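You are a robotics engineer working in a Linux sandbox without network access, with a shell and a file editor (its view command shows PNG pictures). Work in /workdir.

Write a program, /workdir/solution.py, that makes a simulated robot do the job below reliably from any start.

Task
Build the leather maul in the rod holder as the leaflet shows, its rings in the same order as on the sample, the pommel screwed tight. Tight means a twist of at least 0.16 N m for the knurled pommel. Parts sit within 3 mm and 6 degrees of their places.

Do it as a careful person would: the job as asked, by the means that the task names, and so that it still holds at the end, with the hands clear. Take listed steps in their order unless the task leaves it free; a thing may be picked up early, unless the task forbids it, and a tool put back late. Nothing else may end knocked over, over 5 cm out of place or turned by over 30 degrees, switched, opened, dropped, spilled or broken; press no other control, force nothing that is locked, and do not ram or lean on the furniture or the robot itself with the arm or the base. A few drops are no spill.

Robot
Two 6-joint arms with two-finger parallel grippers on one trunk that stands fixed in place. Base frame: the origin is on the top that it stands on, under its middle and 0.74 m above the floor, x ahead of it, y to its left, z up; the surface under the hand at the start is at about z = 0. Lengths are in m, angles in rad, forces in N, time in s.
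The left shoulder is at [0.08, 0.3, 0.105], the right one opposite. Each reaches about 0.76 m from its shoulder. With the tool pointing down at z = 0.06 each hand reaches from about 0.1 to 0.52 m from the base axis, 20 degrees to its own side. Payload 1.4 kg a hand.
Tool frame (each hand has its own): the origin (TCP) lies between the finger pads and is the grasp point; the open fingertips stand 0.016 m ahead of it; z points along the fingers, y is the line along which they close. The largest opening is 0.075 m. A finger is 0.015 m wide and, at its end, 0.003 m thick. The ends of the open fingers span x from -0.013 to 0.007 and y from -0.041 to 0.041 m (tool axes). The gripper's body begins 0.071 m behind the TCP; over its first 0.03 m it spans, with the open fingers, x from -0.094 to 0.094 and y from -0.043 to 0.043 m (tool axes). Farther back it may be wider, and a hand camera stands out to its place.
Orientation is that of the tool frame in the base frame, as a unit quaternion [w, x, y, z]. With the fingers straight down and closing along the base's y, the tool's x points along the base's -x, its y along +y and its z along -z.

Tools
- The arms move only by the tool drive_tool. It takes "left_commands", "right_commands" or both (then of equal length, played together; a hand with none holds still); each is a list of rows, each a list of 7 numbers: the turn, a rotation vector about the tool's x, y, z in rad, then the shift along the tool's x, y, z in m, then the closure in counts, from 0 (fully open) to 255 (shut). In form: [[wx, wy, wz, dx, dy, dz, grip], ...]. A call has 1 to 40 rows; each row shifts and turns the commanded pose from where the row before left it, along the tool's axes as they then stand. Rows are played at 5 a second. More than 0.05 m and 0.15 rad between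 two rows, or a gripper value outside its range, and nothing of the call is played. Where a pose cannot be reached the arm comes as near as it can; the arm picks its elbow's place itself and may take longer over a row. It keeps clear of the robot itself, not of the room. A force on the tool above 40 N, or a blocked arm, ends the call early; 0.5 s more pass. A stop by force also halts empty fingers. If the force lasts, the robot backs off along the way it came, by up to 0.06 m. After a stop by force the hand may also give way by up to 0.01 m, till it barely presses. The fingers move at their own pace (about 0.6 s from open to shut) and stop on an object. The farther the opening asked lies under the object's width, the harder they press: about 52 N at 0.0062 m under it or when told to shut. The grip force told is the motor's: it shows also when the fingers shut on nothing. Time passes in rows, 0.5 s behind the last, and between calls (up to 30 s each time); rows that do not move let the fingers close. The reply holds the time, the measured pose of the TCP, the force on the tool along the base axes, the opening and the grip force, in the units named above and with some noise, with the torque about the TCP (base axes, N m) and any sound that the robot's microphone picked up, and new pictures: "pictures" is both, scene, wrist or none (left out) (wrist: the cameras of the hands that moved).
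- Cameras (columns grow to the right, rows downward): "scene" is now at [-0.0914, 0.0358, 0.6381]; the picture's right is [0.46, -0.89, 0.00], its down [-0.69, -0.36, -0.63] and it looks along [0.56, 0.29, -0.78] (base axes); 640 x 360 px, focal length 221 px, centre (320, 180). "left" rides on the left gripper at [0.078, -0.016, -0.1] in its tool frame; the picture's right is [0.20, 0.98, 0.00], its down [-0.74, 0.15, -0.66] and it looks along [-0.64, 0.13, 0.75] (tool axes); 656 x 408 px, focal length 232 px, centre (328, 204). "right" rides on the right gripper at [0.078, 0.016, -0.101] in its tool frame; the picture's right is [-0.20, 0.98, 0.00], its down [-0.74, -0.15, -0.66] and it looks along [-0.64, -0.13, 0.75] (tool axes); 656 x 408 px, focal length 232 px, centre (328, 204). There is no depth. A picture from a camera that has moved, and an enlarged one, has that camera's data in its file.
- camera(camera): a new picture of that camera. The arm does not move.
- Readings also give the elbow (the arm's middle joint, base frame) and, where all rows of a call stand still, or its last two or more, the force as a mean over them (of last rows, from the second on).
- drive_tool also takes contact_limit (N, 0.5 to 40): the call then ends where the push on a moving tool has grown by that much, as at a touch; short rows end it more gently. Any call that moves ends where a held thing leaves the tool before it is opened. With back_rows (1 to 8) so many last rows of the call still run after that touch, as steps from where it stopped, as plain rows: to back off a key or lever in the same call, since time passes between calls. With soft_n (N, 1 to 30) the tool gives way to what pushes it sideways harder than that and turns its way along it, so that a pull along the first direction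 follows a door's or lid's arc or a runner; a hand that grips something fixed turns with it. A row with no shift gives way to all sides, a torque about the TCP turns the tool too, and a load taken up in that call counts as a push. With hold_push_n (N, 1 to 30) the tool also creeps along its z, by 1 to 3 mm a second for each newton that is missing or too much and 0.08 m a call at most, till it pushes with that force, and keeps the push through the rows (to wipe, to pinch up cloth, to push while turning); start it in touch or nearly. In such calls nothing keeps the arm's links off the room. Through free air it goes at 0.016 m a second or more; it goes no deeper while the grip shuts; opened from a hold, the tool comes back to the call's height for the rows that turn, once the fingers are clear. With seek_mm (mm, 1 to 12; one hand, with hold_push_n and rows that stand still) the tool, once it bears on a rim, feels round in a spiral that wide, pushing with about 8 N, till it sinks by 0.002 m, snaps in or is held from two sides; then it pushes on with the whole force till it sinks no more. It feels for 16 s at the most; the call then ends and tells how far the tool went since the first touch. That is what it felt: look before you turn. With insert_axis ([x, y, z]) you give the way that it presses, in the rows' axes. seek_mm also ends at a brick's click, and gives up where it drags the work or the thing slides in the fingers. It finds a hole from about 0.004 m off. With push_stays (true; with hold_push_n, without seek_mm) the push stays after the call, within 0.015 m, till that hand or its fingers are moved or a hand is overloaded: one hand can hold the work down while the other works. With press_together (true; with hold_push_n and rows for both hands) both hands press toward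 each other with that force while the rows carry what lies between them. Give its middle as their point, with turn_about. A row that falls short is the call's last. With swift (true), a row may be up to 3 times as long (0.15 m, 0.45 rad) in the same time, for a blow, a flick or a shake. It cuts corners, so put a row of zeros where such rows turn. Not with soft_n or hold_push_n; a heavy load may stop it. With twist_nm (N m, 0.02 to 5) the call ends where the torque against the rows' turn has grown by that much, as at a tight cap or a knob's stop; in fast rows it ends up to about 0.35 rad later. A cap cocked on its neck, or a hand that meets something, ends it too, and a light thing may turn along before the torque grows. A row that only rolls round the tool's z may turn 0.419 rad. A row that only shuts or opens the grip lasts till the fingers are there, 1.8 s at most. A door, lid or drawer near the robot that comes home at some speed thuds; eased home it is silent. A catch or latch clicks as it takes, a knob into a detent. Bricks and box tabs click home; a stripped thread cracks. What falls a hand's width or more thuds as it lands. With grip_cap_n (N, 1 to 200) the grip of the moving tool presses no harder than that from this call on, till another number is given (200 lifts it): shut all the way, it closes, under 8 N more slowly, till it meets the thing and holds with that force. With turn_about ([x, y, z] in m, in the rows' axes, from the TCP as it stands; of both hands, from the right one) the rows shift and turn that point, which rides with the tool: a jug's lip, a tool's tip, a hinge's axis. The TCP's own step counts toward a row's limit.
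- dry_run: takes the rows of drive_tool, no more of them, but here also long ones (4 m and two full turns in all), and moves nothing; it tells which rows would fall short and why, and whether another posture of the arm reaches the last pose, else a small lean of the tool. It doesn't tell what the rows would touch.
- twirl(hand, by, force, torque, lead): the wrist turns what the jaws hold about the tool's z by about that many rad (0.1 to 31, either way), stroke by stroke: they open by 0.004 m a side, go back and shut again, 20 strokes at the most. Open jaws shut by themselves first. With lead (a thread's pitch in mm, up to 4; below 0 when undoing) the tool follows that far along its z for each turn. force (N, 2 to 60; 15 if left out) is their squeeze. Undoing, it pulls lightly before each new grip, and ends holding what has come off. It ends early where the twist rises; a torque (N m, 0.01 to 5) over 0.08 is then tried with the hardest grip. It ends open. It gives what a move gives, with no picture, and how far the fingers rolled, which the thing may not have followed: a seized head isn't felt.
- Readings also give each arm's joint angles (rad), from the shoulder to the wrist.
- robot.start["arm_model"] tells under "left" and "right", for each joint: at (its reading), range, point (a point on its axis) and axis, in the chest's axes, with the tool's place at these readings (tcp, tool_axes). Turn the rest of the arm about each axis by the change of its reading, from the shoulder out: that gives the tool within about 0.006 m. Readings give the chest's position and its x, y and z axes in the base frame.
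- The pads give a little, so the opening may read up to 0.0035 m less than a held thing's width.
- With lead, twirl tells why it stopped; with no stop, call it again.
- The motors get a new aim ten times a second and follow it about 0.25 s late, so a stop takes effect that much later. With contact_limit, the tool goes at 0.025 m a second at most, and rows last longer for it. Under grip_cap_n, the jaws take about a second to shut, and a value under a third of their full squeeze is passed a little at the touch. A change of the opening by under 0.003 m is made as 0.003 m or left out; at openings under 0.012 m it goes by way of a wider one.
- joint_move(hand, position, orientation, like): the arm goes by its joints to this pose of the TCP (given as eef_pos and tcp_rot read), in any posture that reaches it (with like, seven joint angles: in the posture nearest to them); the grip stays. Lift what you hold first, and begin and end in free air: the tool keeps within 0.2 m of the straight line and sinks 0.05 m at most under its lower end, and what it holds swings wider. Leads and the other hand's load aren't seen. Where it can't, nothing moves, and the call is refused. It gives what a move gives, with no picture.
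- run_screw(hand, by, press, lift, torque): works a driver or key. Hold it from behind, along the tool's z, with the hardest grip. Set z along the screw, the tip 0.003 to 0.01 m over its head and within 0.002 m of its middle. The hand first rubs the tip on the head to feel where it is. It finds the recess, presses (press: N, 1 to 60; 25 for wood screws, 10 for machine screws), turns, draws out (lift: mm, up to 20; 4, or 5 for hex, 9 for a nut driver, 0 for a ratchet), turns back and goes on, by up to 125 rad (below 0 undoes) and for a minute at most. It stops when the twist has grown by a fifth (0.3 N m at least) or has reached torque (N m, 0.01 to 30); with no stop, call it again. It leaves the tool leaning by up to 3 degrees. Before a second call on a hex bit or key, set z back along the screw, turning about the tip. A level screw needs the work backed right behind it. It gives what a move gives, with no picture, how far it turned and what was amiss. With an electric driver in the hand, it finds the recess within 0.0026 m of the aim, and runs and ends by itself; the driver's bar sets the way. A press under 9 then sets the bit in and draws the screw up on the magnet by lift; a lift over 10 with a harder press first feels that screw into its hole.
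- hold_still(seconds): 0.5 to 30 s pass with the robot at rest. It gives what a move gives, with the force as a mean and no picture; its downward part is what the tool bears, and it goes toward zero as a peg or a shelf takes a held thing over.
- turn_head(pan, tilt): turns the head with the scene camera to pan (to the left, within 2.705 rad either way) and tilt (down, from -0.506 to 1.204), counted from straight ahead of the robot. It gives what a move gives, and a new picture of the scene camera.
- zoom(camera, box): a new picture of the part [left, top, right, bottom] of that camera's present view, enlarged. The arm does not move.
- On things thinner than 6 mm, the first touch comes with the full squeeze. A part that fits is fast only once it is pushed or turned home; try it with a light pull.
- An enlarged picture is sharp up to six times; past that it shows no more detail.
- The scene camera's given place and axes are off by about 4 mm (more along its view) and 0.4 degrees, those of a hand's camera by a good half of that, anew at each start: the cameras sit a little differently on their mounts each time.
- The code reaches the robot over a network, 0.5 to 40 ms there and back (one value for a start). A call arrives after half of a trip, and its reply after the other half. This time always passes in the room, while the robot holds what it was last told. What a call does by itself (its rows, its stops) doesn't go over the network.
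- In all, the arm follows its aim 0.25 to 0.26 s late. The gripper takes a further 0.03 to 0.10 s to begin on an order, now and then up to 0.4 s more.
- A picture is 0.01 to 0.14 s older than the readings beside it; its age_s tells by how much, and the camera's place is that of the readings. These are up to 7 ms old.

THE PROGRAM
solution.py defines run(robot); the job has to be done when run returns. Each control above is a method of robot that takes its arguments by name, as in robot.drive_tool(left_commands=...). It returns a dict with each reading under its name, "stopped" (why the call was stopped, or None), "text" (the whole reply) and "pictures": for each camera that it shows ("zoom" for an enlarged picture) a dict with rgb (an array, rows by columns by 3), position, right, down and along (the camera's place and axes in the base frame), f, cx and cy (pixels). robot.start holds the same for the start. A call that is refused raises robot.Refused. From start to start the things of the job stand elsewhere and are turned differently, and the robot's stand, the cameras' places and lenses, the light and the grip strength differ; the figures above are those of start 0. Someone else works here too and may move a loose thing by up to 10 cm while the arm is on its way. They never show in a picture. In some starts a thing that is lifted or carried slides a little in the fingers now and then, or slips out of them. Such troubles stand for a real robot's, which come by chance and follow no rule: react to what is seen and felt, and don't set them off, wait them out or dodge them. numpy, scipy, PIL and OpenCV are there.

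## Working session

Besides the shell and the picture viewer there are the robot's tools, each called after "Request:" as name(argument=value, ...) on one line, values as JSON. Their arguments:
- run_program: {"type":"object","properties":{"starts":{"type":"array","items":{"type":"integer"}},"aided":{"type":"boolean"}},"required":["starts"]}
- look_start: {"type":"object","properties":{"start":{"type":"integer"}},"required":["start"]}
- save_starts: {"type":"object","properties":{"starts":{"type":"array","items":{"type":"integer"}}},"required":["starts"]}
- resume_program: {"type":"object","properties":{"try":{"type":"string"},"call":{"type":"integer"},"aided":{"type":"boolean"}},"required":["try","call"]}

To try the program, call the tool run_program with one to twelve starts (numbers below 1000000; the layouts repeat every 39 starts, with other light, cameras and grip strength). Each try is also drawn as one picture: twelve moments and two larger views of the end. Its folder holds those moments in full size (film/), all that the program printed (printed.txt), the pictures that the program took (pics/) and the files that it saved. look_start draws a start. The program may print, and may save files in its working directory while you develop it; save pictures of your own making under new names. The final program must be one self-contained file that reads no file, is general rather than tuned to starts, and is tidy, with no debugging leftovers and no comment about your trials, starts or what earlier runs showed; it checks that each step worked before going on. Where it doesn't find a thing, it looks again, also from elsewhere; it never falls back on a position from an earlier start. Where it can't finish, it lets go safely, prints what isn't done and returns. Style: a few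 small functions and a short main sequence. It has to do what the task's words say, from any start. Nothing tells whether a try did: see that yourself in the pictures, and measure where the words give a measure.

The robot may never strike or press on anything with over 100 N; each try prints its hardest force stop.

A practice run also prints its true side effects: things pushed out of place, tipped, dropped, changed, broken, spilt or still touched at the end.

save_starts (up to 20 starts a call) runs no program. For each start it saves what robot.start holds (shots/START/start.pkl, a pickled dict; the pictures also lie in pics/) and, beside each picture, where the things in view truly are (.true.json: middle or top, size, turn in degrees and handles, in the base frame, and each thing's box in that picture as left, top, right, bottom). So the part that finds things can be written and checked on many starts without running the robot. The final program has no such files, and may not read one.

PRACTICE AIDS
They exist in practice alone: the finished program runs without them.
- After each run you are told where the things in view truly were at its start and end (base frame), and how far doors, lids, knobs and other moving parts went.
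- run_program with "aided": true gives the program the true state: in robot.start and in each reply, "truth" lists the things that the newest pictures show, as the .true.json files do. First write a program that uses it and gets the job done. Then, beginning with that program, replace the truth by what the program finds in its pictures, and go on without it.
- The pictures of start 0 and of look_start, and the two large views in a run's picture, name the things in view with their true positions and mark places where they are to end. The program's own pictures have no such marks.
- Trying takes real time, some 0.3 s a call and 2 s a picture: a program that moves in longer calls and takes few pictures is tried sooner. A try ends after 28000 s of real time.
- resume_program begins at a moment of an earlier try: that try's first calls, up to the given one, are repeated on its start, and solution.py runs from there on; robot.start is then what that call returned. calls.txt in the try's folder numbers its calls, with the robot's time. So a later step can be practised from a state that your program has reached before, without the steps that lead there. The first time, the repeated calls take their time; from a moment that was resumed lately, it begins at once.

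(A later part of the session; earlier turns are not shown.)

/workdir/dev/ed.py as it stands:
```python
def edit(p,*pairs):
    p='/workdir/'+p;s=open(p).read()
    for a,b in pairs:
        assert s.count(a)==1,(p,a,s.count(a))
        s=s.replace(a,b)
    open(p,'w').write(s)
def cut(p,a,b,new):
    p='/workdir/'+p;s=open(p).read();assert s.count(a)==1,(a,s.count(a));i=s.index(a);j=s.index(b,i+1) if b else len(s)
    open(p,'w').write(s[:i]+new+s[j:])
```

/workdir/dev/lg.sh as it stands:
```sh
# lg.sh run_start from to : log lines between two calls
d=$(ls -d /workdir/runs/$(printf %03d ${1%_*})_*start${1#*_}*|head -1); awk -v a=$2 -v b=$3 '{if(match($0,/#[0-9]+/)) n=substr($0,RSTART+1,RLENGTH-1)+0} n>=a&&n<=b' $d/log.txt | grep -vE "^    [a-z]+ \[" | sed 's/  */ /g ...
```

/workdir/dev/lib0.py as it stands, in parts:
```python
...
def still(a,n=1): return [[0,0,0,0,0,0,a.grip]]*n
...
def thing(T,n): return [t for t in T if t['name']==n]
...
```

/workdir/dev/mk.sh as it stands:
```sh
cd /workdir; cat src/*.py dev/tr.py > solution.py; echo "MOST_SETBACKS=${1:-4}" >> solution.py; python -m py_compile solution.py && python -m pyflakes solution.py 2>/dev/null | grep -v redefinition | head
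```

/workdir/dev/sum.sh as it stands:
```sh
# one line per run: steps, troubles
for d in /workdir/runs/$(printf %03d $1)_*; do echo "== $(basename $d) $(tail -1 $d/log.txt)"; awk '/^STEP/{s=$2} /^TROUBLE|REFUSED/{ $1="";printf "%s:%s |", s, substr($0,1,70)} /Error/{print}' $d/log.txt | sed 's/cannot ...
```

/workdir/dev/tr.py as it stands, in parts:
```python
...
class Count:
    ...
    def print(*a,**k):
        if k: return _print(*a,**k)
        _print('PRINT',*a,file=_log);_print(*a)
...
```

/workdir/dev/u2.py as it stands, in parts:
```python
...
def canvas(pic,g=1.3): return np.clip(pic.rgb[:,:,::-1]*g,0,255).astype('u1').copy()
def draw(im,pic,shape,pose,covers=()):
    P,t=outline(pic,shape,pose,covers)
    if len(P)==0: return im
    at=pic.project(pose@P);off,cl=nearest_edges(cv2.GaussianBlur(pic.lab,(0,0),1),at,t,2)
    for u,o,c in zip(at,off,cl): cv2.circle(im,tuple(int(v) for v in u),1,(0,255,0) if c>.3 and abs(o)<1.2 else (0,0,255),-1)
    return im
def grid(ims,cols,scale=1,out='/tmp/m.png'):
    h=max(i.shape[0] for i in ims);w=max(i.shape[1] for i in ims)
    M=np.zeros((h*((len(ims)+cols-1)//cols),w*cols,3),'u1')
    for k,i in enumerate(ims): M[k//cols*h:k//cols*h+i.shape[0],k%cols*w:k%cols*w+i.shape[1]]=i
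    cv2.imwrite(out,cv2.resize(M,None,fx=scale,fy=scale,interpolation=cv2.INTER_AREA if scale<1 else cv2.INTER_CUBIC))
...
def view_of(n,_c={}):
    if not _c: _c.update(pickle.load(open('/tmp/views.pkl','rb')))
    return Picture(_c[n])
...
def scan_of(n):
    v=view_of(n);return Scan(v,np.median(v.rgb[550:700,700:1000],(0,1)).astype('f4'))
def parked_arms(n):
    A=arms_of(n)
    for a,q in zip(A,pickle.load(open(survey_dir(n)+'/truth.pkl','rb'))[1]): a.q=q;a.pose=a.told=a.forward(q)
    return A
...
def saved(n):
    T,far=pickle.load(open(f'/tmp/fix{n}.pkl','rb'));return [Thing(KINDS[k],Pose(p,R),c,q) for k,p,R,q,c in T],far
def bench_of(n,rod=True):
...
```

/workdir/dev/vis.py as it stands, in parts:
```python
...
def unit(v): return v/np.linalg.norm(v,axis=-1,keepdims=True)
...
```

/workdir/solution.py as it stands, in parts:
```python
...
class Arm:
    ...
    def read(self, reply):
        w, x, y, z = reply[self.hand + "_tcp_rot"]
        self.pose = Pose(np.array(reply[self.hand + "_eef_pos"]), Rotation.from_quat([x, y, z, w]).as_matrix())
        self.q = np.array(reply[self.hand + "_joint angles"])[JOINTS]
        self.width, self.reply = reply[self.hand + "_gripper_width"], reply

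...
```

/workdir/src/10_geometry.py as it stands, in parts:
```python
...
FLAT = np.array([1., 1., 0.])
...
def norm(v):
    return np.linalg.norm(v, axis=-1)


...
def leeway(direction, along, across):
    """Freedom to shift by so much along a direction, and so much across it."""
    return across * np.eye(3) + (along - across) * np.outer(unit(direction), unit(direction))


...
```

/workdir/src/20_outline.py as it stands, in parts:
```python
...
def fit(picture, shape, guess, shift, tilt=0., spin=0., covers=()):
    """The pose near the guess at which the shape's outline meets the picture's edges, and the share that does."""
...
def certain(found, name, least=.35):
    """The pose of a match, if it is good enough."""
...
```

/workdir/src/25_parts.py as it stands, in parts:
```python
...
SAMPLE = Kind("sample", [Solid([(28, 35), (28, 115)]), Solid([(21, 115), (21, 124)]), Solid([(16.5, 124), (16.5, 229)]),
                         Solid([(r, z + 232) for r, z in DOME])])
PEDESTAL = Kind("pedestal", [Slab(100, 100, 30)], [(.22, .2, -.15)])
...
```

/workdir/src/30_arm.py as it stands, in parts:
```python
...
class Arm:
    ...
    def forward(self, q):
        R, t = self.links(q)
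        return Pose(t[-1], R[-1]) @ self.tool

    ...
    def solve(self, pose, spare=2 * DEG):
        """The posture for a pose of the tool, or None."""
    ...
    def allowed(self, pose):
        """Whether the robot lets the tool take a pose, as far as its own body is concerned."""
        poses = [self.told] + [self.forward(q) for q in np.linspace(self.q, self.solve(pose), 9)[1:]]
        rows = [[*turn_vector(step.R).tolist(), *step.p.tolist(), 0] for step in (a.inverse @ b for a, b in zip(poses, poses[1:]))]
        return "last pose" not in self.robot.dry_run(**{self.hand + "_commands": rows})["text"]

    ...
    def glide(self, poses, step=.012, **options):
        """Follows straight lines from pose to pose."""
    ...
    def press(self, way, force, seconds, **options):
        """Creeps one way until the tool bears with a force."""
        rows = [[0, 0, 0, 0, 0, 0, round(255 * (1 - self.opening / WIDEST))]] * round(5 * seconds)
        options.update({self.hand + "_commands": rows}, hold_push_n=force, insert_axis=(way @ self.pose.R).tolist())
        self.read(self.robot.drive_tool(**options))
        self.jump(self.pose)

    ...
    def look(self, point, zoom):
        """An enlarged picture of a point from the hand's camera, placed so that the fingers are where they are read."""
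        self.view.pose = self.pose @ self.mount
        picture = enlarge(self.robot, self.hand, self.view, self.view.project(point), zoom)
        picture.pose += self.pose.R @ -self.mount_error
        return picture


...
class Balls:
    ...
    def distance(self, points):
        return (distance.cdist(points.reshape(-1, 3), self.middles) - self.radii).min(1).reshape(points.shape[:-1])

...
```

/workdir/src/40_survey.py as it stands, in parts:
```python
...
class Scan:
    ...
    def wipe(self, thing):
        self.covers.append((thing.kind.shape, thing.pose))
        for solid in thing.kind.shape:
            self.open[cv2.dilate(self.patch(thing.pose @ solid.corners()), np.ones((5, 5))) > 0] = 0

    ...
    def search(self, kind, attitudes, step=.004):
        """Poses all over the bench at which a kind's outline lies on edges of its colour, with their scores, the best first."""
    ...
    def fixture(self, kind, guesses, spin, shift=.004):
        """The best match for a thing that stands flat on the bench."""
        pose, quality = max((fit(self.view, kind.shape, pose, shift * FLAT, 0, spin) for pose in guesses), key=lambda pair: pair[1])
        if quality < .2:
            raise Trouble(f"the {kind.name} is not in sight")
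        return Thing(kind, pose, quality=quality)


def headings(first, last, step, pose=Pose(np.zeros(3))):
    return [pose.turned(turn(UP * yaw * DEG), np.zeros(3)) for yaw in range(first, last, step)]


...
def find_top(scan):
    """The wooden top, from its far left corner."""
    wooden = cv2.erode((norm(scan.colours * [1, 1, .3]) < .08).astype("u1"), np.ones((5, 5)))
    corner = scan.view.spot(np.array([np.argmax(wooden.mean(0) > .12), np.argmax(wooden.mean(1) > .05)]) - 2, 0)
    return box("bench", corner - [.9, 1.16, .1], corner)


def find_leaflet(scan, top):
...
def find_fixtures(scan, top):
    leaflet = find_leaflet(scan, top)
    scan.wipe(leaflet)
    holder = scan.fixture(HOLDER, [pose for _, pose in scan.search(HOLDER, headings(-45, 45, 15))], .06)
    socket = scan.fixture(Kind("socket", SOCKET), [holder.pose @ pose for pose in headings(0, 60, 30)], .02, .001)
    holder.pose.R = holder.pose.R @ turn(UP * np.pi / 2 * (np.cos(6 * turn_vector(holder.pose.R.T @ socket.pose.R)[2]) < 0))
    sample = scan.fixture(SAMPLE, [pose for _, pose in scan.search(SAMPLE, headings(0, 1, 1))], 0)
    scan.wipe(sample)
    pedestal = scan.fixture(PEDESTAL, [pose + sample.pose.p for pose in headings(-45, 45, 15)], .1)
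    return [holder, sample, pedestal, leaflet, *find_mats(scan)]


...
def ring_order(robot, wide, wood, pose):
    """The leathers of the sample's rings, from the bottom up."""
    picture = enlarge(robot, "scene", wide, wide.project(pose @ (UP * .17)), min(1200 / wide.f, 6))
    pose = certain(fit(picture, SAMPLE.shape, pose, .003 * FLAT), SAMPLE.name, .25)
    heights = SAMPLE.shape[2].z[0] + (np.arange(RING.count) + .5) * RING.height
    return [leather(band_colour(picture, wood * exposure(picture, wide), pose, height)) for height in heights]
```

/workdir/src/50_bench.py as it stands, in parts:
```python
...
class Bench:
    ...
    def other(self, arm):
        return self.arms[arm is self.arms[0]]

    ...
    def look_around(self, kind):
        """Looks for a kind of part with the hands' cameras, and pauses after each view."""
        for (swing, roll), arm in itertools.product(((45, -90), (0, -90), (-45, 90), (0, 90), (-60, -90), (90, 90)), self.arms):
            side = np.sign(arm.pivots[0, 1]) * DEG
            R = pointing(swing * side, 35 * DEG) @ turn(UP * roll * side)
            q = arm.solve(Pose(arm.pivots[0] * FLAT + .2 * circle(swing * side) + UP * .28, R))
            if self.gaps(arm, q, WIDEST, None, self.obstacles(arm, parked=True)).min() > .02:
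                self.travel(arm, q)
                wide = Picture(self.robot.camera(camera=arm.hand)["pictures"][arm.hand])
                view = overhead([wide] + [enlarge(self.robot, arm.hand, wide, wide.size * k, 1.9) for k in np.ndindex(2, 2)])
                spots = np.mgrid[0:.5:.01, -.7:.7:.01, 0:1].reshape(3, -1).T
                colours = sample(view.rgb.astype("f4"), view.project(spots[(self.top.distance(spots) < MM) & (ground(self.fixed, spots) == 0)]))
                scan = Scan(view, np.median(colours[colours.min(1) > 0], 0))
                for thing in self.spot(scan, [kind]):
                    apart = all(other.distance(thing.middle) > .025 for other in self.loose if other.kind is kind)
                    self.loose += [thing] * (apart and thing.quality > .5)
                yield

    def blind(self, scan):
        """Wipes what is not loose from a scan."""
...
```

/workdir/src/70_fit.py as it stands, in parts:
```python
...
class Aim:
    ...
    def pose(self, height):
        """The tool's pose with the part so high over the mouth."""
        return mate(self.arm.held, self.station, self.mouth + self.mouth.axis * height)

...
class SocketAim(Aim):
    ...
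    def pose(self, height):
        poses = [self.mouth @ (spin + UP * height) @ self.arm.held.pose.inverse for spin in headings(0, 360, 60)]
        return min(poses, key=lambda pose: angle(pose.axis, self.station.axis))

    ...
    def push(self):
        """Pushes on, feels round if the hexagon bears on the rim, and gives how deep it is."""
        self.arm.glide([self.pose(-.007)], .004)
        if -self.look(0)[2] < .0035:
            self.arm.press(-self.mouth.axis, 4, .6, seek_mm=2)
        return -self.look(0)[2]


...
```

```bash
cd /workdir/dev; python - <<'E'
from ed import *
edit('src/40_survey.py',
("""headings(0, 1, 1))], 0)
    scan.wipe(sample)""","""headings(0, 1, 1))], 0, .012)
    scan.wipe(sample)"""),
("""    pose = certain(fit(picture, SAMPLE.shape, pose, .003 * FLAT), SAMPLE.name, .25)""",
"""    pose = certain(fit(picture, SAMPLE.shape, pose, leeway((pose.p - wide.pose.p) * FLAT, .012, .003) * FLAT), SAMPLE.name, .42)"""))
edit('src/50_bench.py',("""                    apart = all(other.distance(thing.middle) > .025 for other in self.loose if other.kind is kind)
                    self.loose += [thing] * (apart and thing.quality > .5)
""","""                    if thing.quality > .5 and all(other.distance(thing.middle) > .025 for other in self.loose if other.kind is kind):
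                        self.loose.append(thing)
"""))
edit('src/30_arm.py',('''        """Whether the robot lets the tool take a pose, as far as its own body is concerned."""
        poses = [self.told] + [self.forward(q) for q in np.linspace(self.q, self.solve(pose), 9)[1:]]
''','''        """Whether the robot lets the tool take a pose close to the arm's base, and a little closer still."""
        inward = (self.pivots[0] - pose.p) * FLAT
        if norm(inward) > .26:
            return True
        poses = [self.told] + [self.forward(q) for q in np.linspace(self.q, self.solve(pose), 9)[1:]] + [pose + .012 * unit(inward)]
'''))
edit('src/70_fit.py',('''        """Pushes on, feels round if the hexagon bears on the rim, and gives how deep it is."""
        self.arm.glide([self.pose(-.007)], .004)
        if -self.look(0)[2] < .0035:
            self.arm.press(-self.mouth.axis, 4, .6, seek_mm=2)
        return -self.look(0)[2]
''','''        """Pushes on, a little harder if the hexagon sticks, and gives how deep it is."""
        for height in (-.007, -.01):
            self.arm.glide([self.pose(height)], .004)
            depth = -self.look(0)[2]
            if not .0015 < depth < .005:
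                break
        return depth
'''))
E
cat > s7.py <<'E'
from u2 import *
for n in map(int,sys.argv[1:]):
    scan=scan_of(n);T,far=saved(n)
    s=scan.fixture(SAMPLE,[pose for _,pose in scan.search(SAMPLE,headings(0,1,1))],0,.012)
    scan.wipe(s)
    try: p=scan.fixture(PEDESTAL,[pose+s.pose.p for pose in headings(-45,45,15)],.1);pq=p.quality;dp=(p.pose.p-s.pose.p)[:2]*1e3
    except Trouble: pq=0;dp=0
    print(n,'%.2f'%s.quality,((s.pose.p-T[1].pose.p)[:2]*1e3).round(),((s.pose.p-T[0].pose.p)[:2]*1e3).round(),'%.2f'%pq,np.round(dp),end=' | ',flush=True)
E
cat all.sh; time sh all.sh s7.py
```

```text
export OMP_NUM_THREADS=1; (python $1 $(seq 0 19) > /tmp/a.txt 2>&1 &  python $1 $(seq 20 38) > /tmp/b.txt 2>&1; wait); cat /tmp/a.txt /tmp/b.txt | tr -s ' ' | tr -d ',' | sed 's/\b0\././g'
0 .71 [-14. -12.] [278. 312.] .63 [-7. -4.] | 1 .66 [-. -.] [279. 293.] .63 [-6. -2.] | 2 .48 [ 56. -383.] [ 339. -107.] .34 [ -3. -14.] | 3 .53 [ 35. -373.] [327. -61.] .28 [ 6. -14.] | 4 .53 [ 65. -420.] [ 335. -103.] .25 [ -1. -10.] | 5 .64 [. .] [302. 317.] .61 [-8. -3.] | 6 .54 [ 72. -422.] [ 359. -103.] .35 [ 4. -12.] | 7 .65 [ 47. -379.] [338. -73.] .00 0 | 8 .62 [-. .] [272. 293.] .55 [-6. -2.] | 9 .62 [-. .] [271. 268.] .55 [-5. -2.] | 10 .69 [-. .] [249. 309.] .58 [-5. -3.] | 11 .42 [-. .] [286. 280.] .61 [-6. -1.] | 12 .46 [. .] [287. 299.] .52 [-7. -3.] | 13 .47 [. .] [276. 287.] .59 [-7. -3.] | 14 .52 [. .] [282. 264.] .66 [-6. -1.] | 15 .47 [. .] [288. 288.] .53 [-7. -2.] | 16 .38 [654. 109.] [ 375. -106.] .33 [ 3. -13.] | 17 .49 [. .] [296. 281.] .61 [-7. -2.] | 18 .57 [ . -.] [251. 278.] .59 [-7. -2.] | 19 .66 [. .] [249. 277.] .57 [-6. -2.] | 20 .66 [. .] [296. 305.] .60 [-6. -2.] | 21 .48 [-. -.] [274. 307.] .58 [-6. -2.] | 22 .64 [ . -.] [269. 269.] .67 [-6.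 -1.] | 23 .33 [ -57. -471.] [ 237. -166.] .39 [5. 9.] | 24 .43 [-. -.] [286. 300.] .58 [-6. -1.] | 25 .68 [ 165. -182.] [436. 121.] .20 [-5. 10.] | 26 .67 [-. .] [273. 279.] .56 [-6. -2.] | 27 .69 [-. .] [245. 264.] .54 [-4. -1.] | 28 .74 [ 158. -124.] [428. 147.] .24 [9. 5.] | 29 .49 [-. -.] [299. 314.] .71 [-3. -1.] | 30 .63 [ . -.] [261. 271.] .68 [-7. -1.] | 31 .38 [ 147. -1215.] [ 408. -901.] .37 [-3. -3.] | 32 .53 [. .] [251. 307.] .55 [-5. -2.] | 33 .59 [ 54. -417.] [ 335. -118.] .41 [ 10. -13.] | 34 .55 [. .] [247. 297.] .71 [-2. -2.] | 35 .55 [-. -.] [263. 307.] .73 [-3. -2.] | 36 .31 [218. 287.] [467. 565.] .00 0 | 37 .69 [. .] [259. 302.] .67 [-4. -3.] | 38 .55 [ 67. -386.] [335. -82.] .21 [ 1. -10.] | 
real	0m35.462s
user	1m3.877s
sys	0m1.618s
```

```bash
cd /workdir/dev; sed -i 's/T,far=saved(n)$/T,far=saved(n);scan.wipe(T[3]);top=box("b",far-[.9,1.16,.1],far);b=bench_of(n,0);b.arms=parked_arms(n);b.fixed=[];b.blind(scan)/' s7.py; sh all.sh s7.py
```

```text
0 .71 [-14. -12.] [278. 312.] .63 [-7. -4.] | 1 .66 [-. -.] [279. 293.] .63 [-6. -2.] | 2 .46 [. .] [283. 277.] .61 [-3. -.] | 3 .44 [ . -.] [292. 312.] .59 [-5. -1.] | 4 .47 [-2. -1.] [268. 316.] .44 [-6. -2.] | 5 .64 [. .] [302. 317.] .61 [-8. -3.] | 6 .54 [. .] [288. 319.] .61 [-6. -2.] | 7 .43 [-. -.] [291. 307.] .67 [-6. -2.] | 8 .62 [-. .] [272. 293.] .55 [-6. -2.] | 9 .62 [-. .] [271. 268.] .55 [-5. -2.] | 10 .69 [. .] [249. 309.] .58 [-5. -3.] | 11 .42 [-. .] [286. 280.] .61 [-6. -1.] | 12 .46 [. .] [287. 299.] .52 [-7. -3.] | 13 .47 [. .] [276. 287.] .59 [-7. -3.] | 14 .52 [-. -.] [282. 264.] .66 [-6. -1.] | 15 .47 [. .] [288. 288.] .53 [-7. -2.] | 16 .38 [654. 109.] [ 375. -106.] .33 [ 3. -13.] | 17 .49 [. .] [296. 281.] .61 [-7. -2.] | 18 .57 [ . -.] [251. 278.] .59 [-7. -2.] | 19 .66 [. .]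 [249. 277.] .57 [-6. -2.] | 20 .66 [. .] [296. 305.] .60 [-6. -2.] | 21 .48 [-. -.] [274. 307.] .58 [-6. -2.] | 22 .64 [ . -.] [269. 269.] .67 [-6. -1.] | 23 .32 [ . -.] [293. 305.] .54 [-5. -2.] | 24 .43 [-. -.] [286. 300.] .58 [-6. -1.] | 25 .63 [ . -.] [271. 304.] .58 [-6. -2.] | 26 .67 [. .] [273. 279.] .56 [-6. -2.] | 27 .69 [-. .] [245. 264.] .54 [-4. -1.] | 28 .60 [. .] [270. 272.] .54 [-6. -1.] | 29 .49 [-. -.] [299. 314.] .71 [-3. -1.] | 30 .64 [-. -.] [261. 271.] .68 [-7. -1.] | 31 .31 [-. .] [261. 314.] .62 [-2. -2.] | 32 .53 [. .] [251. 307.] .55 [-5. -2.] | 33 .53 [-. -.] [280. 299.] .73 [-3. -1.] | 34 .55 [. .] [247. 297.] .72 [-2. -2.] | 35 .55 [-. -.] [263. 307.] .73 [-3. -2.] | 36 .58 [. .] [249. 278.] .57 [-3. -1.] | 37 .69 [. .] [259. 302.] .67 [-4. -3.] | 38 .55 [-. .] [268. 304.] .58 [-3. 1.] | 
```

```bash
cd /workdir/dev; python - <<'E'
from u2 import *
ims=[]
for n in (16,23,31):
    v=view_of(n);scan=scan_of(n);T,far=saved(n);b=bench_of(n,0);b.arms=parked_arms(n);b.fixed=[];b.top=find_top(scan);b.blind(scan);lf=find_leaflet(scan,b.top);scan.wipe(lf)
    im=canvas(v);im[scan.open==0]//=2
    H=scan.search(SAMPLE,headings(0,1,1));print(n,[(round(s,2),p.p[:2]) for s,p in H])
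    for s,p in H:
        pose,q=fit(v,SAMPLE.shape,p,.012*FLAT);print('  %.2f'%q,end='');draw(im,v,SAMPLE.shape,pose)
    ims.append(im[:600,:1100]);print()
grid(ims,2,.6)
E
```

```text
16 [(np.float64(0.41), array([0.45, 0.44])), (np.float64(0.36), array([0.12, 0.39])), (np.float64(0.34), array([0.33, 0.34])), (np.float64(0.34), array([0.49, 0.46])), (np.float64(0.33), array([0.22, 0.41]))]
  0.21  0.18  0.18  0.25  0.15
23 [(np.float64(0.53), array([0.61, 0.51])), (np.float64(0.41), array([0.57, 0.48])), (np.float64(0.38), array([0.26, 0.33])), (np.float64(0.38), array([0.45, 0.39])), (np.float64(0.36), array([0.32, 0.45]))]
  0.32  0.25  0.16  0.18  0.19
31 [(np.float64(0.37), array([0.61, 0.55])), (np.float64(0.35), array([0.57, 0.52])), (np.float64(0.35), array([0.5 , 0.46])), (np.float64(0.35), array([0.48, 0.45])), (np.float64(0.34), array([0.26, 0.34]))]
  0.18  0.31  0.24  0.24  0.14
```

View /tmp/m.png

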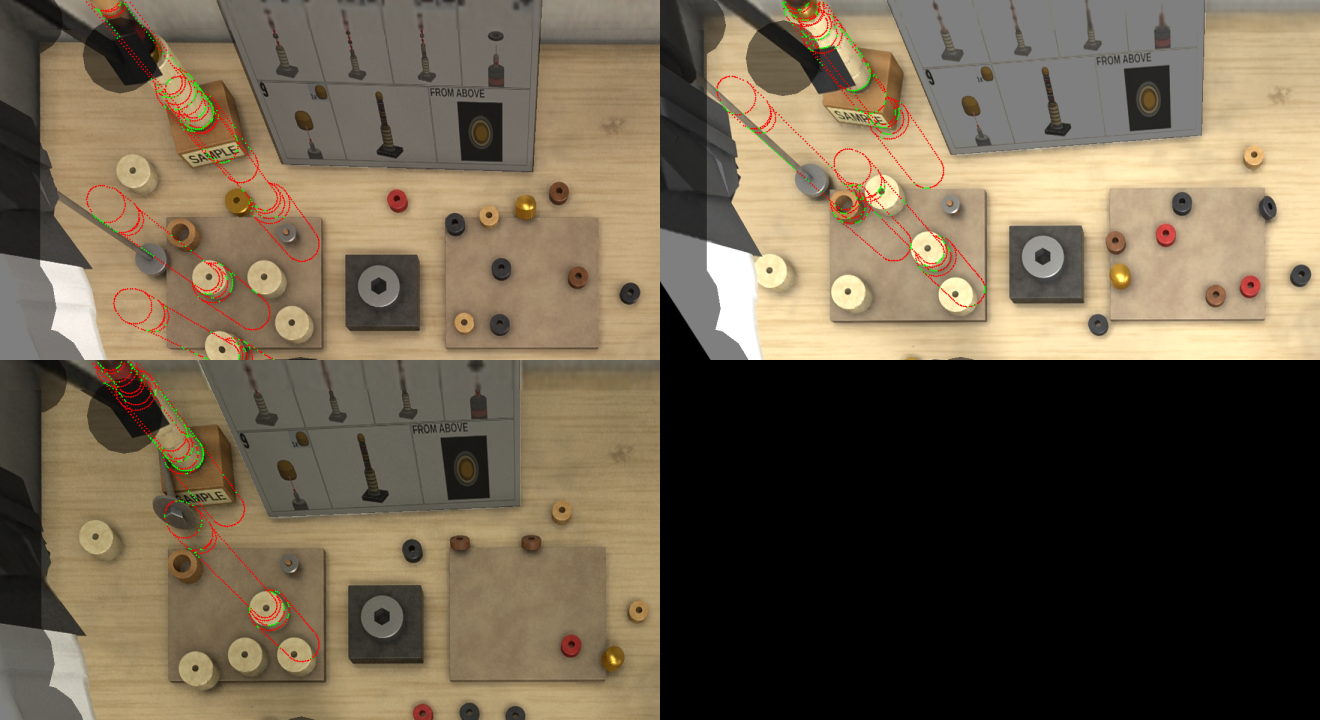

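```bash
cd /workdir
sh dev/mk.sh 6; python -c "import ast;ast.parse(open('solution.py').read())"
```

```text
(no output)
```

Request:
run_program(starts=[157,163,168,169])

```text
start 157: the program ran to its end; ended at 1238 s after 1028 calls; force stops 0; side effects: none; picture: runs/038_start157/film.png
truly, at the start (base frame, m): rod holder middle [0.31, -0.143, 0.016], turned -90.0 degrees; maul rod middle [0.181, 0.225, 0.114], turned 19.0 degrees; rawhide disc middle [0.437, 0.228, 0.015], turned 137.0 degrees; rawhide disc middle [0.121, 0.087, 0.008], turned -174.0 degrees; rawhide disc middle [0.254, 0.002, 0.017], turned -90.0 degrees; rawhide disc middle [0.329, 0.137, 0.017], turned -90.0 degrees; rawhide disc middle [0.329, 0.047, 0.017], turned -90.0 degrees; brass collar middle [0.309, 0.226, 0.012], turned -179.0 degrees; leather ring middle [0.34, -0.318, 0.014], turned 16.0 degrees; leather ring middle [0.343, -0.551, 0.005], turned 160.0 degrees; leather ring middle [0.15, -0.197, 0.005], turned -155.0 degrees; leather ring middle [0.452, -0.113, 0.005], turned 27.0 degrees; leather ring middle [0.232, -0.567, 0.005], turned -178.0 degrees; leather ring middle [0.213, -0.278, 0.011], turned 31.0 degrees; leather ring middle [0.354, -0.474, 0.014], turned 65.0 degrees; leather ring middle [0.391, -0.401, 0.014], turned -102.0 degrees
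truly, at the end (base frame, m): rod holder middle [0.31, -0.143, 0.016], turned -90.0 degrees; maul rod middle [0.297, -0.431, 0.032], turned 28.0 degrees; rawhide disc middle [0.29, -0.406, 0.036], turned 19.0 degrees; rawhide disc middle [0.285, -0.391, 0.036], turned 2.0 degrees; rawhide disc middle [0.281, -0.375, 0.038], turned -166.0 degrees; rawhide disc middle [0.276, -0.36, 0.039], turned -179.0 degrees; rawhide disc middle [0.272, -0.345, 0.041], turned -178.0 degrees; leather ring middle [0.316, -0.498, 0.025], turned 14.0 degrees; leather ring middle [0.319, -0.508, 0.024], turned -167.0 degrees; leather ring middle [0.322, -0.518, 0.022], turned -8.0 degrees; leather ring middle [0.313, -0.488, 0.026], turned 20.0 degrees; leather ring middle [0.308, -0.467, 0.027], turned -177.0 degrees; leather ring middle [0.31, -0.478, 0.026], turned 17.0 degrees; leather ring middle [0.305, -0.457, 0.028], turned 15.0 degrees; leather ring middle [0.302, -0.447, 0.03], turned -141.0 degrees; leather ring middle [0.299, -0.437, 0.031], turned 79.0 degrees
Setback: a pose is out of reach.
Setback: a pose is out of reach.
Setback: the rod's tip cannot be made out.
Setback: the rod's tip cannot be made out.
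Setback: the rod's tip cannot be made out.
Setback: the rod's tip cannot be made out.
Not done: 18 of 19 parts are in place, and the pommel is not tight.

start 163: the program ran to its end; ended at 1530 s after 1118 calls; force stops 0; side effects: none; picture: runs/038_start163/film.png
truly, at the start (base frame, m): rod holder middle [0.31, 0.107, 0.016], turned -90.0 degrees; maul rod middle [0.581, 0.496, 0.016], turned 104.0 degrees; rawhide disc middle [0.426, 0.351, 0.017], turned 69.0 degrees; rawhide disc middle [0.254, 0.252, 0.017], turned -90.0 degrees; rawhide disc middle [0.34, 0.514, 0.008], turned -12.0 degrees; rawhide disc middle [0.329, 0.297, 0.017], turned -90.0 degrees; brass collar middle [0.192, 0.553, 0.005], turned 6.0 degrees; leather ring middle [0.324, -0.204, 0.014], turned -165.0 degrees; leather ring middle [0.468, 0.018, 0.01], turned 3.0 degrees; leather ring middle [0.231, -0.315, 0.005], turned -127.0 degrees; leather ring middle [0.423, -0.234, 0.014], turned -37.0 degrees; leather ring middle [0.232, -0.167, 0.013], turned 75.0 degrees; leather ring middle [0.381, -0.321, 0.005], turned -58.0 degrees; leather ring middle [0.189, -0.104, 0.005], turned -141.0 degrees; leather ring middle [0.249, 0.004, 0.014], turned 11.0 degrees; leather ring middle [0.138, -0.01, 0.005], turned -157.0 degrees
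truly, at the end (base frame, m): rod holder middle [0.31, 0.107, 0.016], turned -90.0 degrees; maul rod middle [0.31, 0.107, 0.135], turned -34.0 degrees; rawhide disc middle [0.31, 0.107, 0.109], turned 135.0 degrees; rawhide disc middle [0.31, 0.107, 0.045], turned 19.0 degrees; rawhide disc middle [0.31, 0.108, 0.077], turned -77.0 degrees; rawhide disc middle [0.31, 0.107, 0.093], turned -75.0 degrees; rawhide disc middle [0.31, 0.107, 0.061], turned -161.0 degrees; brass collar middle [0.31, 0.107, 0.121], turned -88.0 degrees; leather ring middle [0.31, 0.106, 0.214], turned -73.0 degrees; leather ring middle [0.31, 0.106, 0.225], turned -103.0 degrees; leather ring middle [0.31, 0.107, 0.193], turned 50.0 degrees; leather ring middle [0.31, 0.107, 0.172], turned 169.0 degrees; leather ring middle [0.31, 0.107, 0.183], turned 38.0 degrees; leather ring middle [0.31, 0.107, 0.162], turned -133.0 degrees; leather ring middle [0.31, 0.107, 0.204], turned 32.0 degrees; leather ring middle [0.31, 0.107, 0.152], turned 82.0 degrees
Setback: the rawhide disc is not where it was.
Setback: the rod's tip from the side cannot be made out.
Setback: stopped in row 5 (left hand): the held thing left the tool; the commanded pose is now the measured one.
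Setback: the rod's tip cannot be made out.
Setback: the rod's tip cannot be made out.
The maul is built and its pommel is tight.

start 168: the program ran to its end; ended at 895 s after 709 calls; force stops 0; side effects: none; picture: runs/038_start168/film.png
truly, at the start (base frame, m): rod holder middle [0.31, 0.157, 0.016], turned -90.0 degrees; maul rod middle [0.357, 0.568, 0.114], turned -78.0 degrees; rawhide disc middle [0.327, 0.454, 0.017], turned 1.0 degrees; rawhide disc middle [0.254, 0.302, 0.017], turned -90.0 degrees; rawhide disc middle [0.419, 0.374, 0.017], turned -166.0 degrees; rawhide disc middle [0.329, 0.347, 0.017], turned -90.0 degrees; brass collar middle [0.273, 0.573, 0.005], turned 4.0 degrees; leather ring middle [0.11, 0.097, 0.005], turned 110.0 degrees; leather ring middle [0.149, 0.022, 0.005], turned -93.0 degrees; leather ring middle [0.252, -0.127, 0.014], turned -25.0 degrees; leather ring middle [0.33, -0.131, 0.014], turned 127.0 degrees; leather ring middle [0.286, -0.271, 0.005], turned 29.0 degrees; leather ring middle [0.407, -0.047, 0.014], turned 132.0 degrees; leather ring middle [0.182, -0.059, 0.005], turned 178.0 degrees; leather ring middle [0.45, 0.121, 0.005], turned -86.0 degrees; leather ring middle [0.489, -0.151, 0.005], turned -73.0 degrees
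truly, at the end (base frame, m): rod holder middle [0.31, 0.157, 0.016], turned -90.0 degrees; maul rod middle [0.31, 0.157, 0.135], turned -90.0 degrees; rawhide disc middle [0.31, 0.157, 0.109], turned -27.0 degrees; rawhide disc middle [0.31, 0.156, 0.061], turned -55.0 degrees; rawhide disc middle [0.31, 0.157, 0.093], turned -154.0 degrees; rawhide disc middle [0.31, 0.157, 0.045], turned 120.0 degrees; rawhide disc middle [0.31, 0.156, 0.077], turned -145.0 degrees; brass collar middle [0.31, 0.157, 0.121], turned -99.0 degrees; leather ring middle [0.311, 0.157, 0.152], turned 127.0 degrees; leather ring middle [0.311, 0.157, 0.141], turned -53.0 degrees; leather ring middle [0.31, 0.157, 0.131], turned 4.0 degrees; leather ring middle [0.31, 0.157, 0.162], turned 158.0 degrees; leather ring middle [0.31, 0.157, 0.183], turned 62.0 degrees; leather ring middle [0.31, 0.157, 0.172], turned 151.0 degrees; leather ring middle [0.31, 0.157, 0.193], turned -142.0 degrees; leather ring middle [0.309, 0.157, 0.204], turned -64.0 degrees
Setback: a pose is out of reach.
Setback: a pose is out of reach.
Setback: a pose is out of reach.
Setback: a pose is out of reach.
Setback: a pose is out of reach.
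Setback: a pose is out of reach.
Not done: 16 of 19 parts are in place, and the pommel is not tight.

start 169: the program ran to its end; ended at 1207 s after 990 calls; force stops 0; side effects: none; picture: runs/038_start169/film.png
truly, at the start (base frame, m): rod holder middle [0.31, 0.157, 0.016], turned -90.0 degrees; maul rod middle [0.241, 0.576, 0.114], turned 16.0 degrees; rawhide disc middle [0.367, 0.585, 0.008], turned -77.0 degrees; rawhide disc middle [0.434, 0.42, 0.017], turned -118.0 degrees; rawhide disc middle [0.254, 0.302, 0.017], turned -90.0 degrees; rawhide disc middle [0.329, 0.347, 0.017], turned -90.0 degrees; brass collar middle [0.546, 0.645, 0.005], turned -144.0 degrees; leather ring middle [0.156, -0.093, 0.005], turned -162.0 degrees; leather ring middle [0.425, -0.142, 0.014], turned 9.0 degrees; leather ring middle [0.224, 0.045, 0.012], turned 154.0 degrees; leather ring middle [0.268, -0.032, 0.014], turned -74.0 degrees; leather ring middle [0.145, -0.182, 0.005], turned -124.0 degrees; leather ring middle [0.44, -0.064, 0.014], turned 38.0 degrees; leather ring middle [0.275, -0.263, 0.005], turned -9.0 degrees; leather ring middle [0.378, -0.054, 0.014], turned 89.0 degrees; leather ring middle [0.411, 0.036, 0.014], turned -85.0 degrees
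truly, at the end (base frame, m): rod holder middle [0.31, 0.157, 0.016], turned -90.0 degrees; maul rod middle [0.437, 0.307, 0.032], turned -42.0 degrees; rawhide disc middle [0.379, 0.239, 0.042], turned -26.0 degrees; rawhide disc middle [0.389, 0.251, 0.04], turned -13.0 degrees; rawhide disc middle [0.41, 0.275, 0.037], turned -3.0 degrees; rawhide disc middle [0.421, 0.287, 0.036], turned -56.0 degrees; rawhide disc middle [0.4, 0.263, 0.038], turned -10.0 degrees; brass collar middle [0.435, 0.304, 0.032], turned 129.0 degrees; leather ring middle [0.455, 0.327, 0.028], turned -51.0 degrees; leather ring middle [0.448, 0.319, 0.029], turned 144.0 degrees; leather ring middle [0.502, 0.382, 0.02], turned 143.0 degrees; leather ring middle [0.461, 0.335, 0.027], turned -143.0 degrees; leather ring middle [0.475, 0.351, 0.024], turned -37.0 degrees; leather ring middle [0.468, 0.343, 0.026], turned 133.0 degrees; leather ring middle [0.482, 0.359, 0.023], turned -67.0 degrees; leather ring middle [0.441, 0.311, 0.031], turned 131.0 degrees
Setback: the rod's tip cannot be made out.
Setback: the rod's tip cannot be made out.
Setback: the rod's tip cannot be made out.
Setback: a pose is out of reach.
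Setback: stopped in row 8 (left hand): the held thing left the tool; the commanded pose is now the measured one.
Setback: no pommel of the right kind is in sight.
Not done: 18 of 19 parts are in place, and the pommel is not tight.
```

```bash
cd /workdir; sh dev/sum.sh 38; grep -E "STEP 1[789]|STEP t" runs/038_*/log.txt
```

```text
== 038_start157 END #1028 sim 1238 real 2202
16: #640 a pose is out of reach |16: #667 a pose is out of reach |18: #792 rod's tip ? |18: #816 rod's tip ? |18: #870 rod's tip ? |18: #889 rod's tip ? |18: #937 rod's tip ? |18: #952 rod's tip ? |18: #999 rod's tip ? |18: #1015 rod's tip ? |18: #1019 pommel in fingers ? |
== 038_start163 END #1118 sim 1530 real 3160
3: #128 disc is not where it was |3: #158 disc from side ? |3: #166 rod's tip from side ? |3: #206 rod's tip from side ? |6: #299 row 5 (left hand): held thing left tool;  |18: #773 rod's tip from side ? |18: #796 rod's tip ? |18: #846 rod's tip ? |18: #878 rod's tip ? |tighten: #1104 row 4 (left hand): torque grew by amount ask |tighten: #1112 row 3 (left hand): torque grew by amount ask |
== 038_start168 END #709 sim 895 real 1150
5: #215 rod's tip from side ? |16: #613 a pose is out of reach |16: #631 a pose is out of reach |16: #650 a pose is out of reach |16: #669 a pose is out of reach |16: #687 a pose is out of reach |16: #707 a pose is out of reach |
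== 038_start169 END #990 sim 1207 real 1905
18: #693 rod's tip ? |18: #720 rod's tip ? |18: #771 rod's tip ? |18: #796 rod's tip ? |18: #842 rod's tip ? |18: #892 rod's tip ? |18: #892 a pose is out of reach |18: #895 row 8 (left hand): held thing left tool;  |18: #896 pommel is not in fingers |18: #898 pommel is not in fingers |18: #988 no pommel of right kind is in sight |
runs/038_start157/log.txt:STEP 17 steel washer None #717 sim 859 real 1267
runs/038_start157/log.txt:STEP 18 pommel None #754 sim 903 real 1338
runs/038_start157/log.txt:STEP 18 pommel None #837 sim 990 real 1513
runs/038_start157/log.txt:STEP 18 pommel None #910 sim 1077 real 1697
runs/038_start157/log.txt:STEP 18 pommel None #973 sim 1157 real 1898
runs/038_start163/log.txt:STEP 17 steel washer None #729 sim 939 real 1236
runs/038_start163/log.txt:STEP 18 pommel None #759 sim 970 real 1293
runs/038_start163/log.txt:STEP 18 pommel None #819 sim 1040 real 1399
runs/038_start163/log.txt:STEP 18 pommel None #899 sim 1127 real 1590
runs/038_start163/log.txt:STEP tighten #935 sim 1175 real 1742
runs/038_start169/log.txt:STEP 17 steel washer None #621 sim 787 real 1057
runs/038_start169/log.txt:STEP 18 pommel None #660 sim 829 real 1127
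runs/038_start169/log.txt:STEP 18 pommel None #742 sim 923 real 1318
runs/038_start169/log.txt:STEP 18 pommel None #817 sim 1011 real 1493
runs/038_start169/log.txt:STEP 18 pommel None #916 sim 1116 real 1794
```

```bash
cd /workdir; awk '/^STEP tighten/{p=1} p' runs/038_start163/log.txt | grep -vE "fit #|nudge" | sed 's/  */ /g; s/\[ /[/g; s/,//g' | cut -c1-150 | awk '{ if (NR<14) print; else L[NR]=$0 } END {for(i=14;i<=NR;i++) if (i>NR-42 || L[i] ~ /gap/) print substr(L[i],1,(i>NR-42)?170:22)}'
```

```text
STEP tighten #935 sim 1175 real 1742
 travel #936 left [315. 112.4 302.3] [-1.34 -1.98 2.8 ]
 look #937 gap 9.66 [308.64 103.42 267.62] [-6.36 -8.98 -34.68]
 glide #938 [0.14 -0.68 1.72] [-0.2 -1.3 -0.7] [0.05 0.01 0.01]
 look #939 gap 10.35 [307.53 102.29 267.8 ] [-0.97 -1.81 1.9 ]
 glide #940 [1.5 0.31 -0.89] [-1.3 0.5 -1.7] [-0.03 -0.05 -0.09]
 look #941 gap 10.93 [307.86 100.48 272.74] [5.46 0.58 4.04]
 glide #942 [1.63 2.02 2.35] [0.7 -0.4 0.3] [-0.01 0.01 -0.09]
 look #943 gap 10.36 [307.48 98.57 267.38] [2.68 4.57 -3.32]
 jaws #946 0.0342
 glide #947 [1.13 1.69 0.1 ] [-1.2 0.3 0.6] [-0.1 0.07 -0.03]
 jaws #948 0.0618
 glide #949 [0.88 2.27 3.88] [-1.2 1.6 -3.1] [-0.05 -0.03 -0.07]
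 look #950 gap 10.20 [
 look #956 gap 9.91 [3
 look #962 gap 9.47 [3
 look #968 gap 9.18 [3
 look #974 gap 8.75 [3
 look #980 gap 8.35 [3
 look #986 gap 7.96 [3
 look #992 gap 7.65 [3
 look #998 gap 7.25 [3
 look #1004 gap 6.87 [
 look #1010 gap 6.66 [
 look #1016 gap 6.09 [
 look #1022 gap 5.85 [
 look #1028 gap 5.45 [
 look #1034 gap 5.16 [
 look #1040 gap 4.78 [
 look #1046 gap 4.47 [
 look #1052 gap 4.14 [
 look #1058 gap 3.83 [
 look #1064 gap 3.49 [
 look #1070 gap 3.12 [
 look #1076 gap 2.86 [
 glide #1079 [-0.68 -2.64 0.62] [-2.2 1.0 0.6] [0.06 0.08 0.13]
 jaws #1080 0.0615
 glide #1081 [0.27 4.03 0.8 ] [0.7 1.6 -3.5] [-0.03 0.0 -0.09]
 look #1082 gap 2.53 [304.35 97.53 261.37] [-0.35 4.03 0.67]
 turn #1082 False
 jaws #1084 0.0345
 glide #1085 [-0.59 -3.05 0.79] [1.4 0.6 0.1] [0.01 0.12 0.02]
 jaws #1086 0.0615
 glide #1087 [0.85 4.43 0.37] [-0.2 1.4 -2.2] [-0.06 0.05 -0.12]
 look #1088 gap 2.30 [304.91 97.35 260.67] [1.41 4.25 -0.33]
 turn #1088 False
 jaws #1090 0.0339
 glide #1091 [-1.54 -1.62 0.89] [0.4 -0.1 1.0] [0.05 0.06 0.14]
 jaws #1092 0.0618
 glide #1093 [0.81 3.45 0.07] [0.3 3.2 -4.0] [-0.03 0.02 -0.13]
 look #1094 gap 1.52 [304.18 96.93 260.45] [0.08 3.03 -0.15]
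 turn #1094 False
 jaws #1096 0.0342
 glide #1097 [-1.57 -2.64 0.57] [-1.6 -0.9 0.6] [-0.03 0.01 0.18]
 jaws #1098 0.0621
 glide #1099 [0.88 2.73 -0.55] [0.2 1.1 -2.9] [-0.01 0.01 -0.1]
 look #1100 gap 1.21 [304.33 97.4 260.15] [1.03 3.2 -0.85]
 turn #1100 False
 jaws #1102 0.0348
 NOTE #1103 drive_tool ['stopped in row 4 (left hand): the torque grew by the amount asked; the commanded pose is now the measured one']
TROUBLE #1104 stopped in row 4 (left hand): the torque grew by the amount asked; the commanded pose is now the measured one
 jaws #1105 0.0618
 glide #1106 [-1.27 1.8 0.05] [0.0 2.8 -2.8] [-0.05 0.07 -0.13]
 look #1107 gap -1.18 [304.68 96.08 257.68] [-0.92 0.48 -2.42]
 turn #1107 True
 jaws #1110 0.0342
 NOTE #1111 drive_tool ['stopped in row 3 (left hand): the torque grew by the amount asked; the commanded pose is now the measured one']
TROUBLE #1112 stopped in row 3 (left hand): the torque grew by the amount asked; the commanded pose is now the measured one
 jaws #1113 0.0618
 glide #1114 [-0.92 0.28 1.08] [-1.0 1.4 -3.1] [-0.02 0.05 -0.09]
 look #1115 gap 1.20 [304.41 97.68 260.48] [-1.19 1.88 3.88]
 turn #1115 True
 glide #1116 [-0.67 -0.68 1.45] [0.8 0.9 -0.8] [-0.03 0.02 -0.03]
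 travel #1117 left [313.8 257.2 587.6] [3.7 -0.41 -2.09]
 travel #1118 right [316.8 -257.9 585.2] [0.74 1.44 0.35]
PRINT The maul is built and its pommel is tight.
END #1118 sim 1530 real 3160
```

```bash
cd /workdir; sh dev/lg.sh 38_157 754 822 120 | grep -v dry_run | awk 'NR>14'
```

```text
 fit #766 r see_held pommel q0.71 d [2.12 1.05 0.61] tilt 1.2
 fit #766 r look tip q0.70 d [2.27 -1.9 -2.36] tilt 1.6
 fit #767 l from_side pommel q0.60 d [0.11 -0.7 0.79] tilt 1.1
 fit #767 l from_side tip q0.62 d [0.76 0.36 -1.71] tilt 1.0
 look #767 miss [0.62 4.97 43.67] held [3.79 -0.16 21.29]
 glide #768 [1.77 2.01 2.44] [0.1 0.5 -1.4] [-0.04 0.05 -0.01]
 fit #769 r see_held pommel q0.57 d [-0.97 -0.82 0.2] tilt 0.3
 fit #769 r look tip q0.68 d [-0.63 2.69 1.97] tilt 0.3
 fit #770 l from_side pommel q0.66 d [-0.4 -1.01 0.82] tilt 0.2
 fit #770 l from_side tip q0.77 d [0.49 0.24 -0.16] tilt 0.9
 look #770 miss [-6.4 0.66 7.43] held [4.67 -0.38 20.39]
 nudge #774 [0.1 0.16 0.61]
 fit #775 r see_held pommel q0.62 d [0.55 0.2 -0.24] tilt 0.5
 fit #775 r look tip q0.50 d [0.45 -1.15 0.04] tilt 0.0
 fit #776 l from_side pommel q0.61 d [-0.62 -0.62 -0.66] tilt 0.3
 fit #776 l from_side tip q0.51 d [0.72 0.34 -1.03] tilt 0.0
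 look #776 miss [0.71 0.94 3.22] held [4.34 -0.5 20.92]
 nudge #780 [0.01 0.04 -0.33]
 fit #781 r see_held pommel q0.60 d [0.22 -0.19 -0.42] tilt 0.3
 fit #781 r look tip q0.52 d [-0.48 0.52 -0.25] tilt 0.1
 fit #782 l from_side pommel q0.62 d [-0.58 -0.03 0.27] tilt 0.2
 fit #782 l from_side tip q0.72 d [0.48 0.2 1.28] tilt 0.3
 look #782 miss [-0.92 -0.53 1.89] held [4.52 -0.77 21.32]
 nudge #787 [0.44 -0.28 0.77]
 fit #788 r see_held pommel q0.56 d [-0.5 -0.49 0.72] tilt 0.3
 fit #788 r look tip q0.60 d [-0.13 -0.23 0.02] tilt 0.1
 fit #789 l from_side pommel q0.62 d [0.69 0.07 -0.42] tilt 0.1
 fit #789 l from_side tip q0.71 d [-0.59 -0.26 0.46] tilt 0.1
 look #789 miss [0.19 0.28 2.43] held [4.63 -0.95 20.34]
 nudge #790 [0.05 0.91 0.65]
 glide #791 [-0.02 0.35 -2.91] [1.2 0.7 1.0] [-0.13 0.15 0.03]
 fit #792 r see_held pommel q0.59 d [0.46 0.7 -0.49] tilt 0.8
 fit #792 r look tip q0.00 d [0. 0. 0.] tilt 0.0
TROUBLE #792 the rod's tip cannot be made out
 glide #793 [-0.25 -0.56 3.88] [-0.3 0.3 -2.3] [0.0 0.0 -0.03]
 travel #794 right [308.8 -147. 296.] [2.7 -0.57 3.07]
 fit #795 r see_held pommel q0.77 d [0.69 0.11 0.23] tilt 4.5
 fit #795 r look tip q0.71 d [-0.11 -4.29 0.29] tilt 1.1
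 fit #796 l from_side pommel q0.65 d [0.44 -0.01 0.18] tilt 1.2
 fit #796 l from_side tip q0.60 d [-0.49 -0.21 -1.16] tilt 0.9
 look #796 miss [5.13 4.19 37.86] held [3.64 -0.66 21.43]
 glide #797 [-1.38 0.61 1.34] [1.5 1.9 1.5] [-0.07 0.09 -0.06]
 fit #798 r see_held pommel q0.74 d [-1.05 0.05 0.51] tilt 0.4
 fit #798 r look tip q0.58 d [-2.26 1.65 2.78] tilt 0.5
 fit #799 l from_side pommel q0.73 d [-1.62 0.65 1.45] tilt 0.4
 fit #799 l from_side tip q0.76 d [0.89 0.19 -0.23] tilt 1.0
 look #799 miss [-2.16 -2.46 8.58] held [4.18 -0.36 20.44]
 nudge #804 [0.23 0.05 1.63]
 fit #805 r see_held pommel q0.75 d [-0.22 -0.14 0.04] tilt 0.1
 fit #805 r look tip q0.65 d [0.06 -0.86 0.04] tilt 0.0
 fit #806 l from_side pommel q0.68 d [-0.72 0.05 -0.48] tilt 0.1
 fit #806 l from_side tip q0.60 d [0.63 0.1 -0.28] tilt 0.1
 look #806 miss [0.42 1.21 1.67] held [4.37 -0.44 20.27]
 nudge #811 [0.01 -0.25 -0.22]
 fit #812 r see_held pommel q0.74 d [-0.03 0.18 -0.25] tilt 0.1
 fit #812 r look tip q0.50 d [-0.28 0.23 -0.] tilt 0.1
 fit #813 l from_side pommel q0.67 d [-0.22 -0.04 0.24] tilt 0.0
 fit #813 l from_side tip q0.67 d [0.21 0.08 0.6] tilt 0.1
 look #813 miss [0.09 -0.02 2.39] held [4.5 -0.24 20.48]
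 nudge #814 [0.49 0.18 0.62]
 glide #815 [-0.11 -0.34 -2.45] [0.2 -1.4 -1.3] [-0.05 0.03 -0.03]
 fit #816 r see_held pommel q0.74 d [-0.04 0.14 0.03] tilt 0.8
 fit #816 r look tip q0.00 d [0. 0. 0.] tilt 0.0
TROUBLE #816 the rod's tip cannot be made out
PRINT Setback: the rod's tip cannot be made out.
 glide #817 [0.8 -0.63 2.86] [-0.5 0.2 -2.8] [0.01 0.0 -0.01]
 fit #818 r see_held pommel q0.73 d [0.94 0.11 -0.7] tilt 3.7
 travel #819 right [323.8 -533.7 73.3] [4.46 2.1 1.89]
 fit #820 r see_held pommel q0.75 d [-0.14 0.06 0.29] tilt 0.3
 glide #821 [1.52 -0.59 -0.69] [-0.8 0.1 -0.2] [0.02 -0.01 -0.08]
 nudge #821 [1.59 -0.71 -2.63]
```

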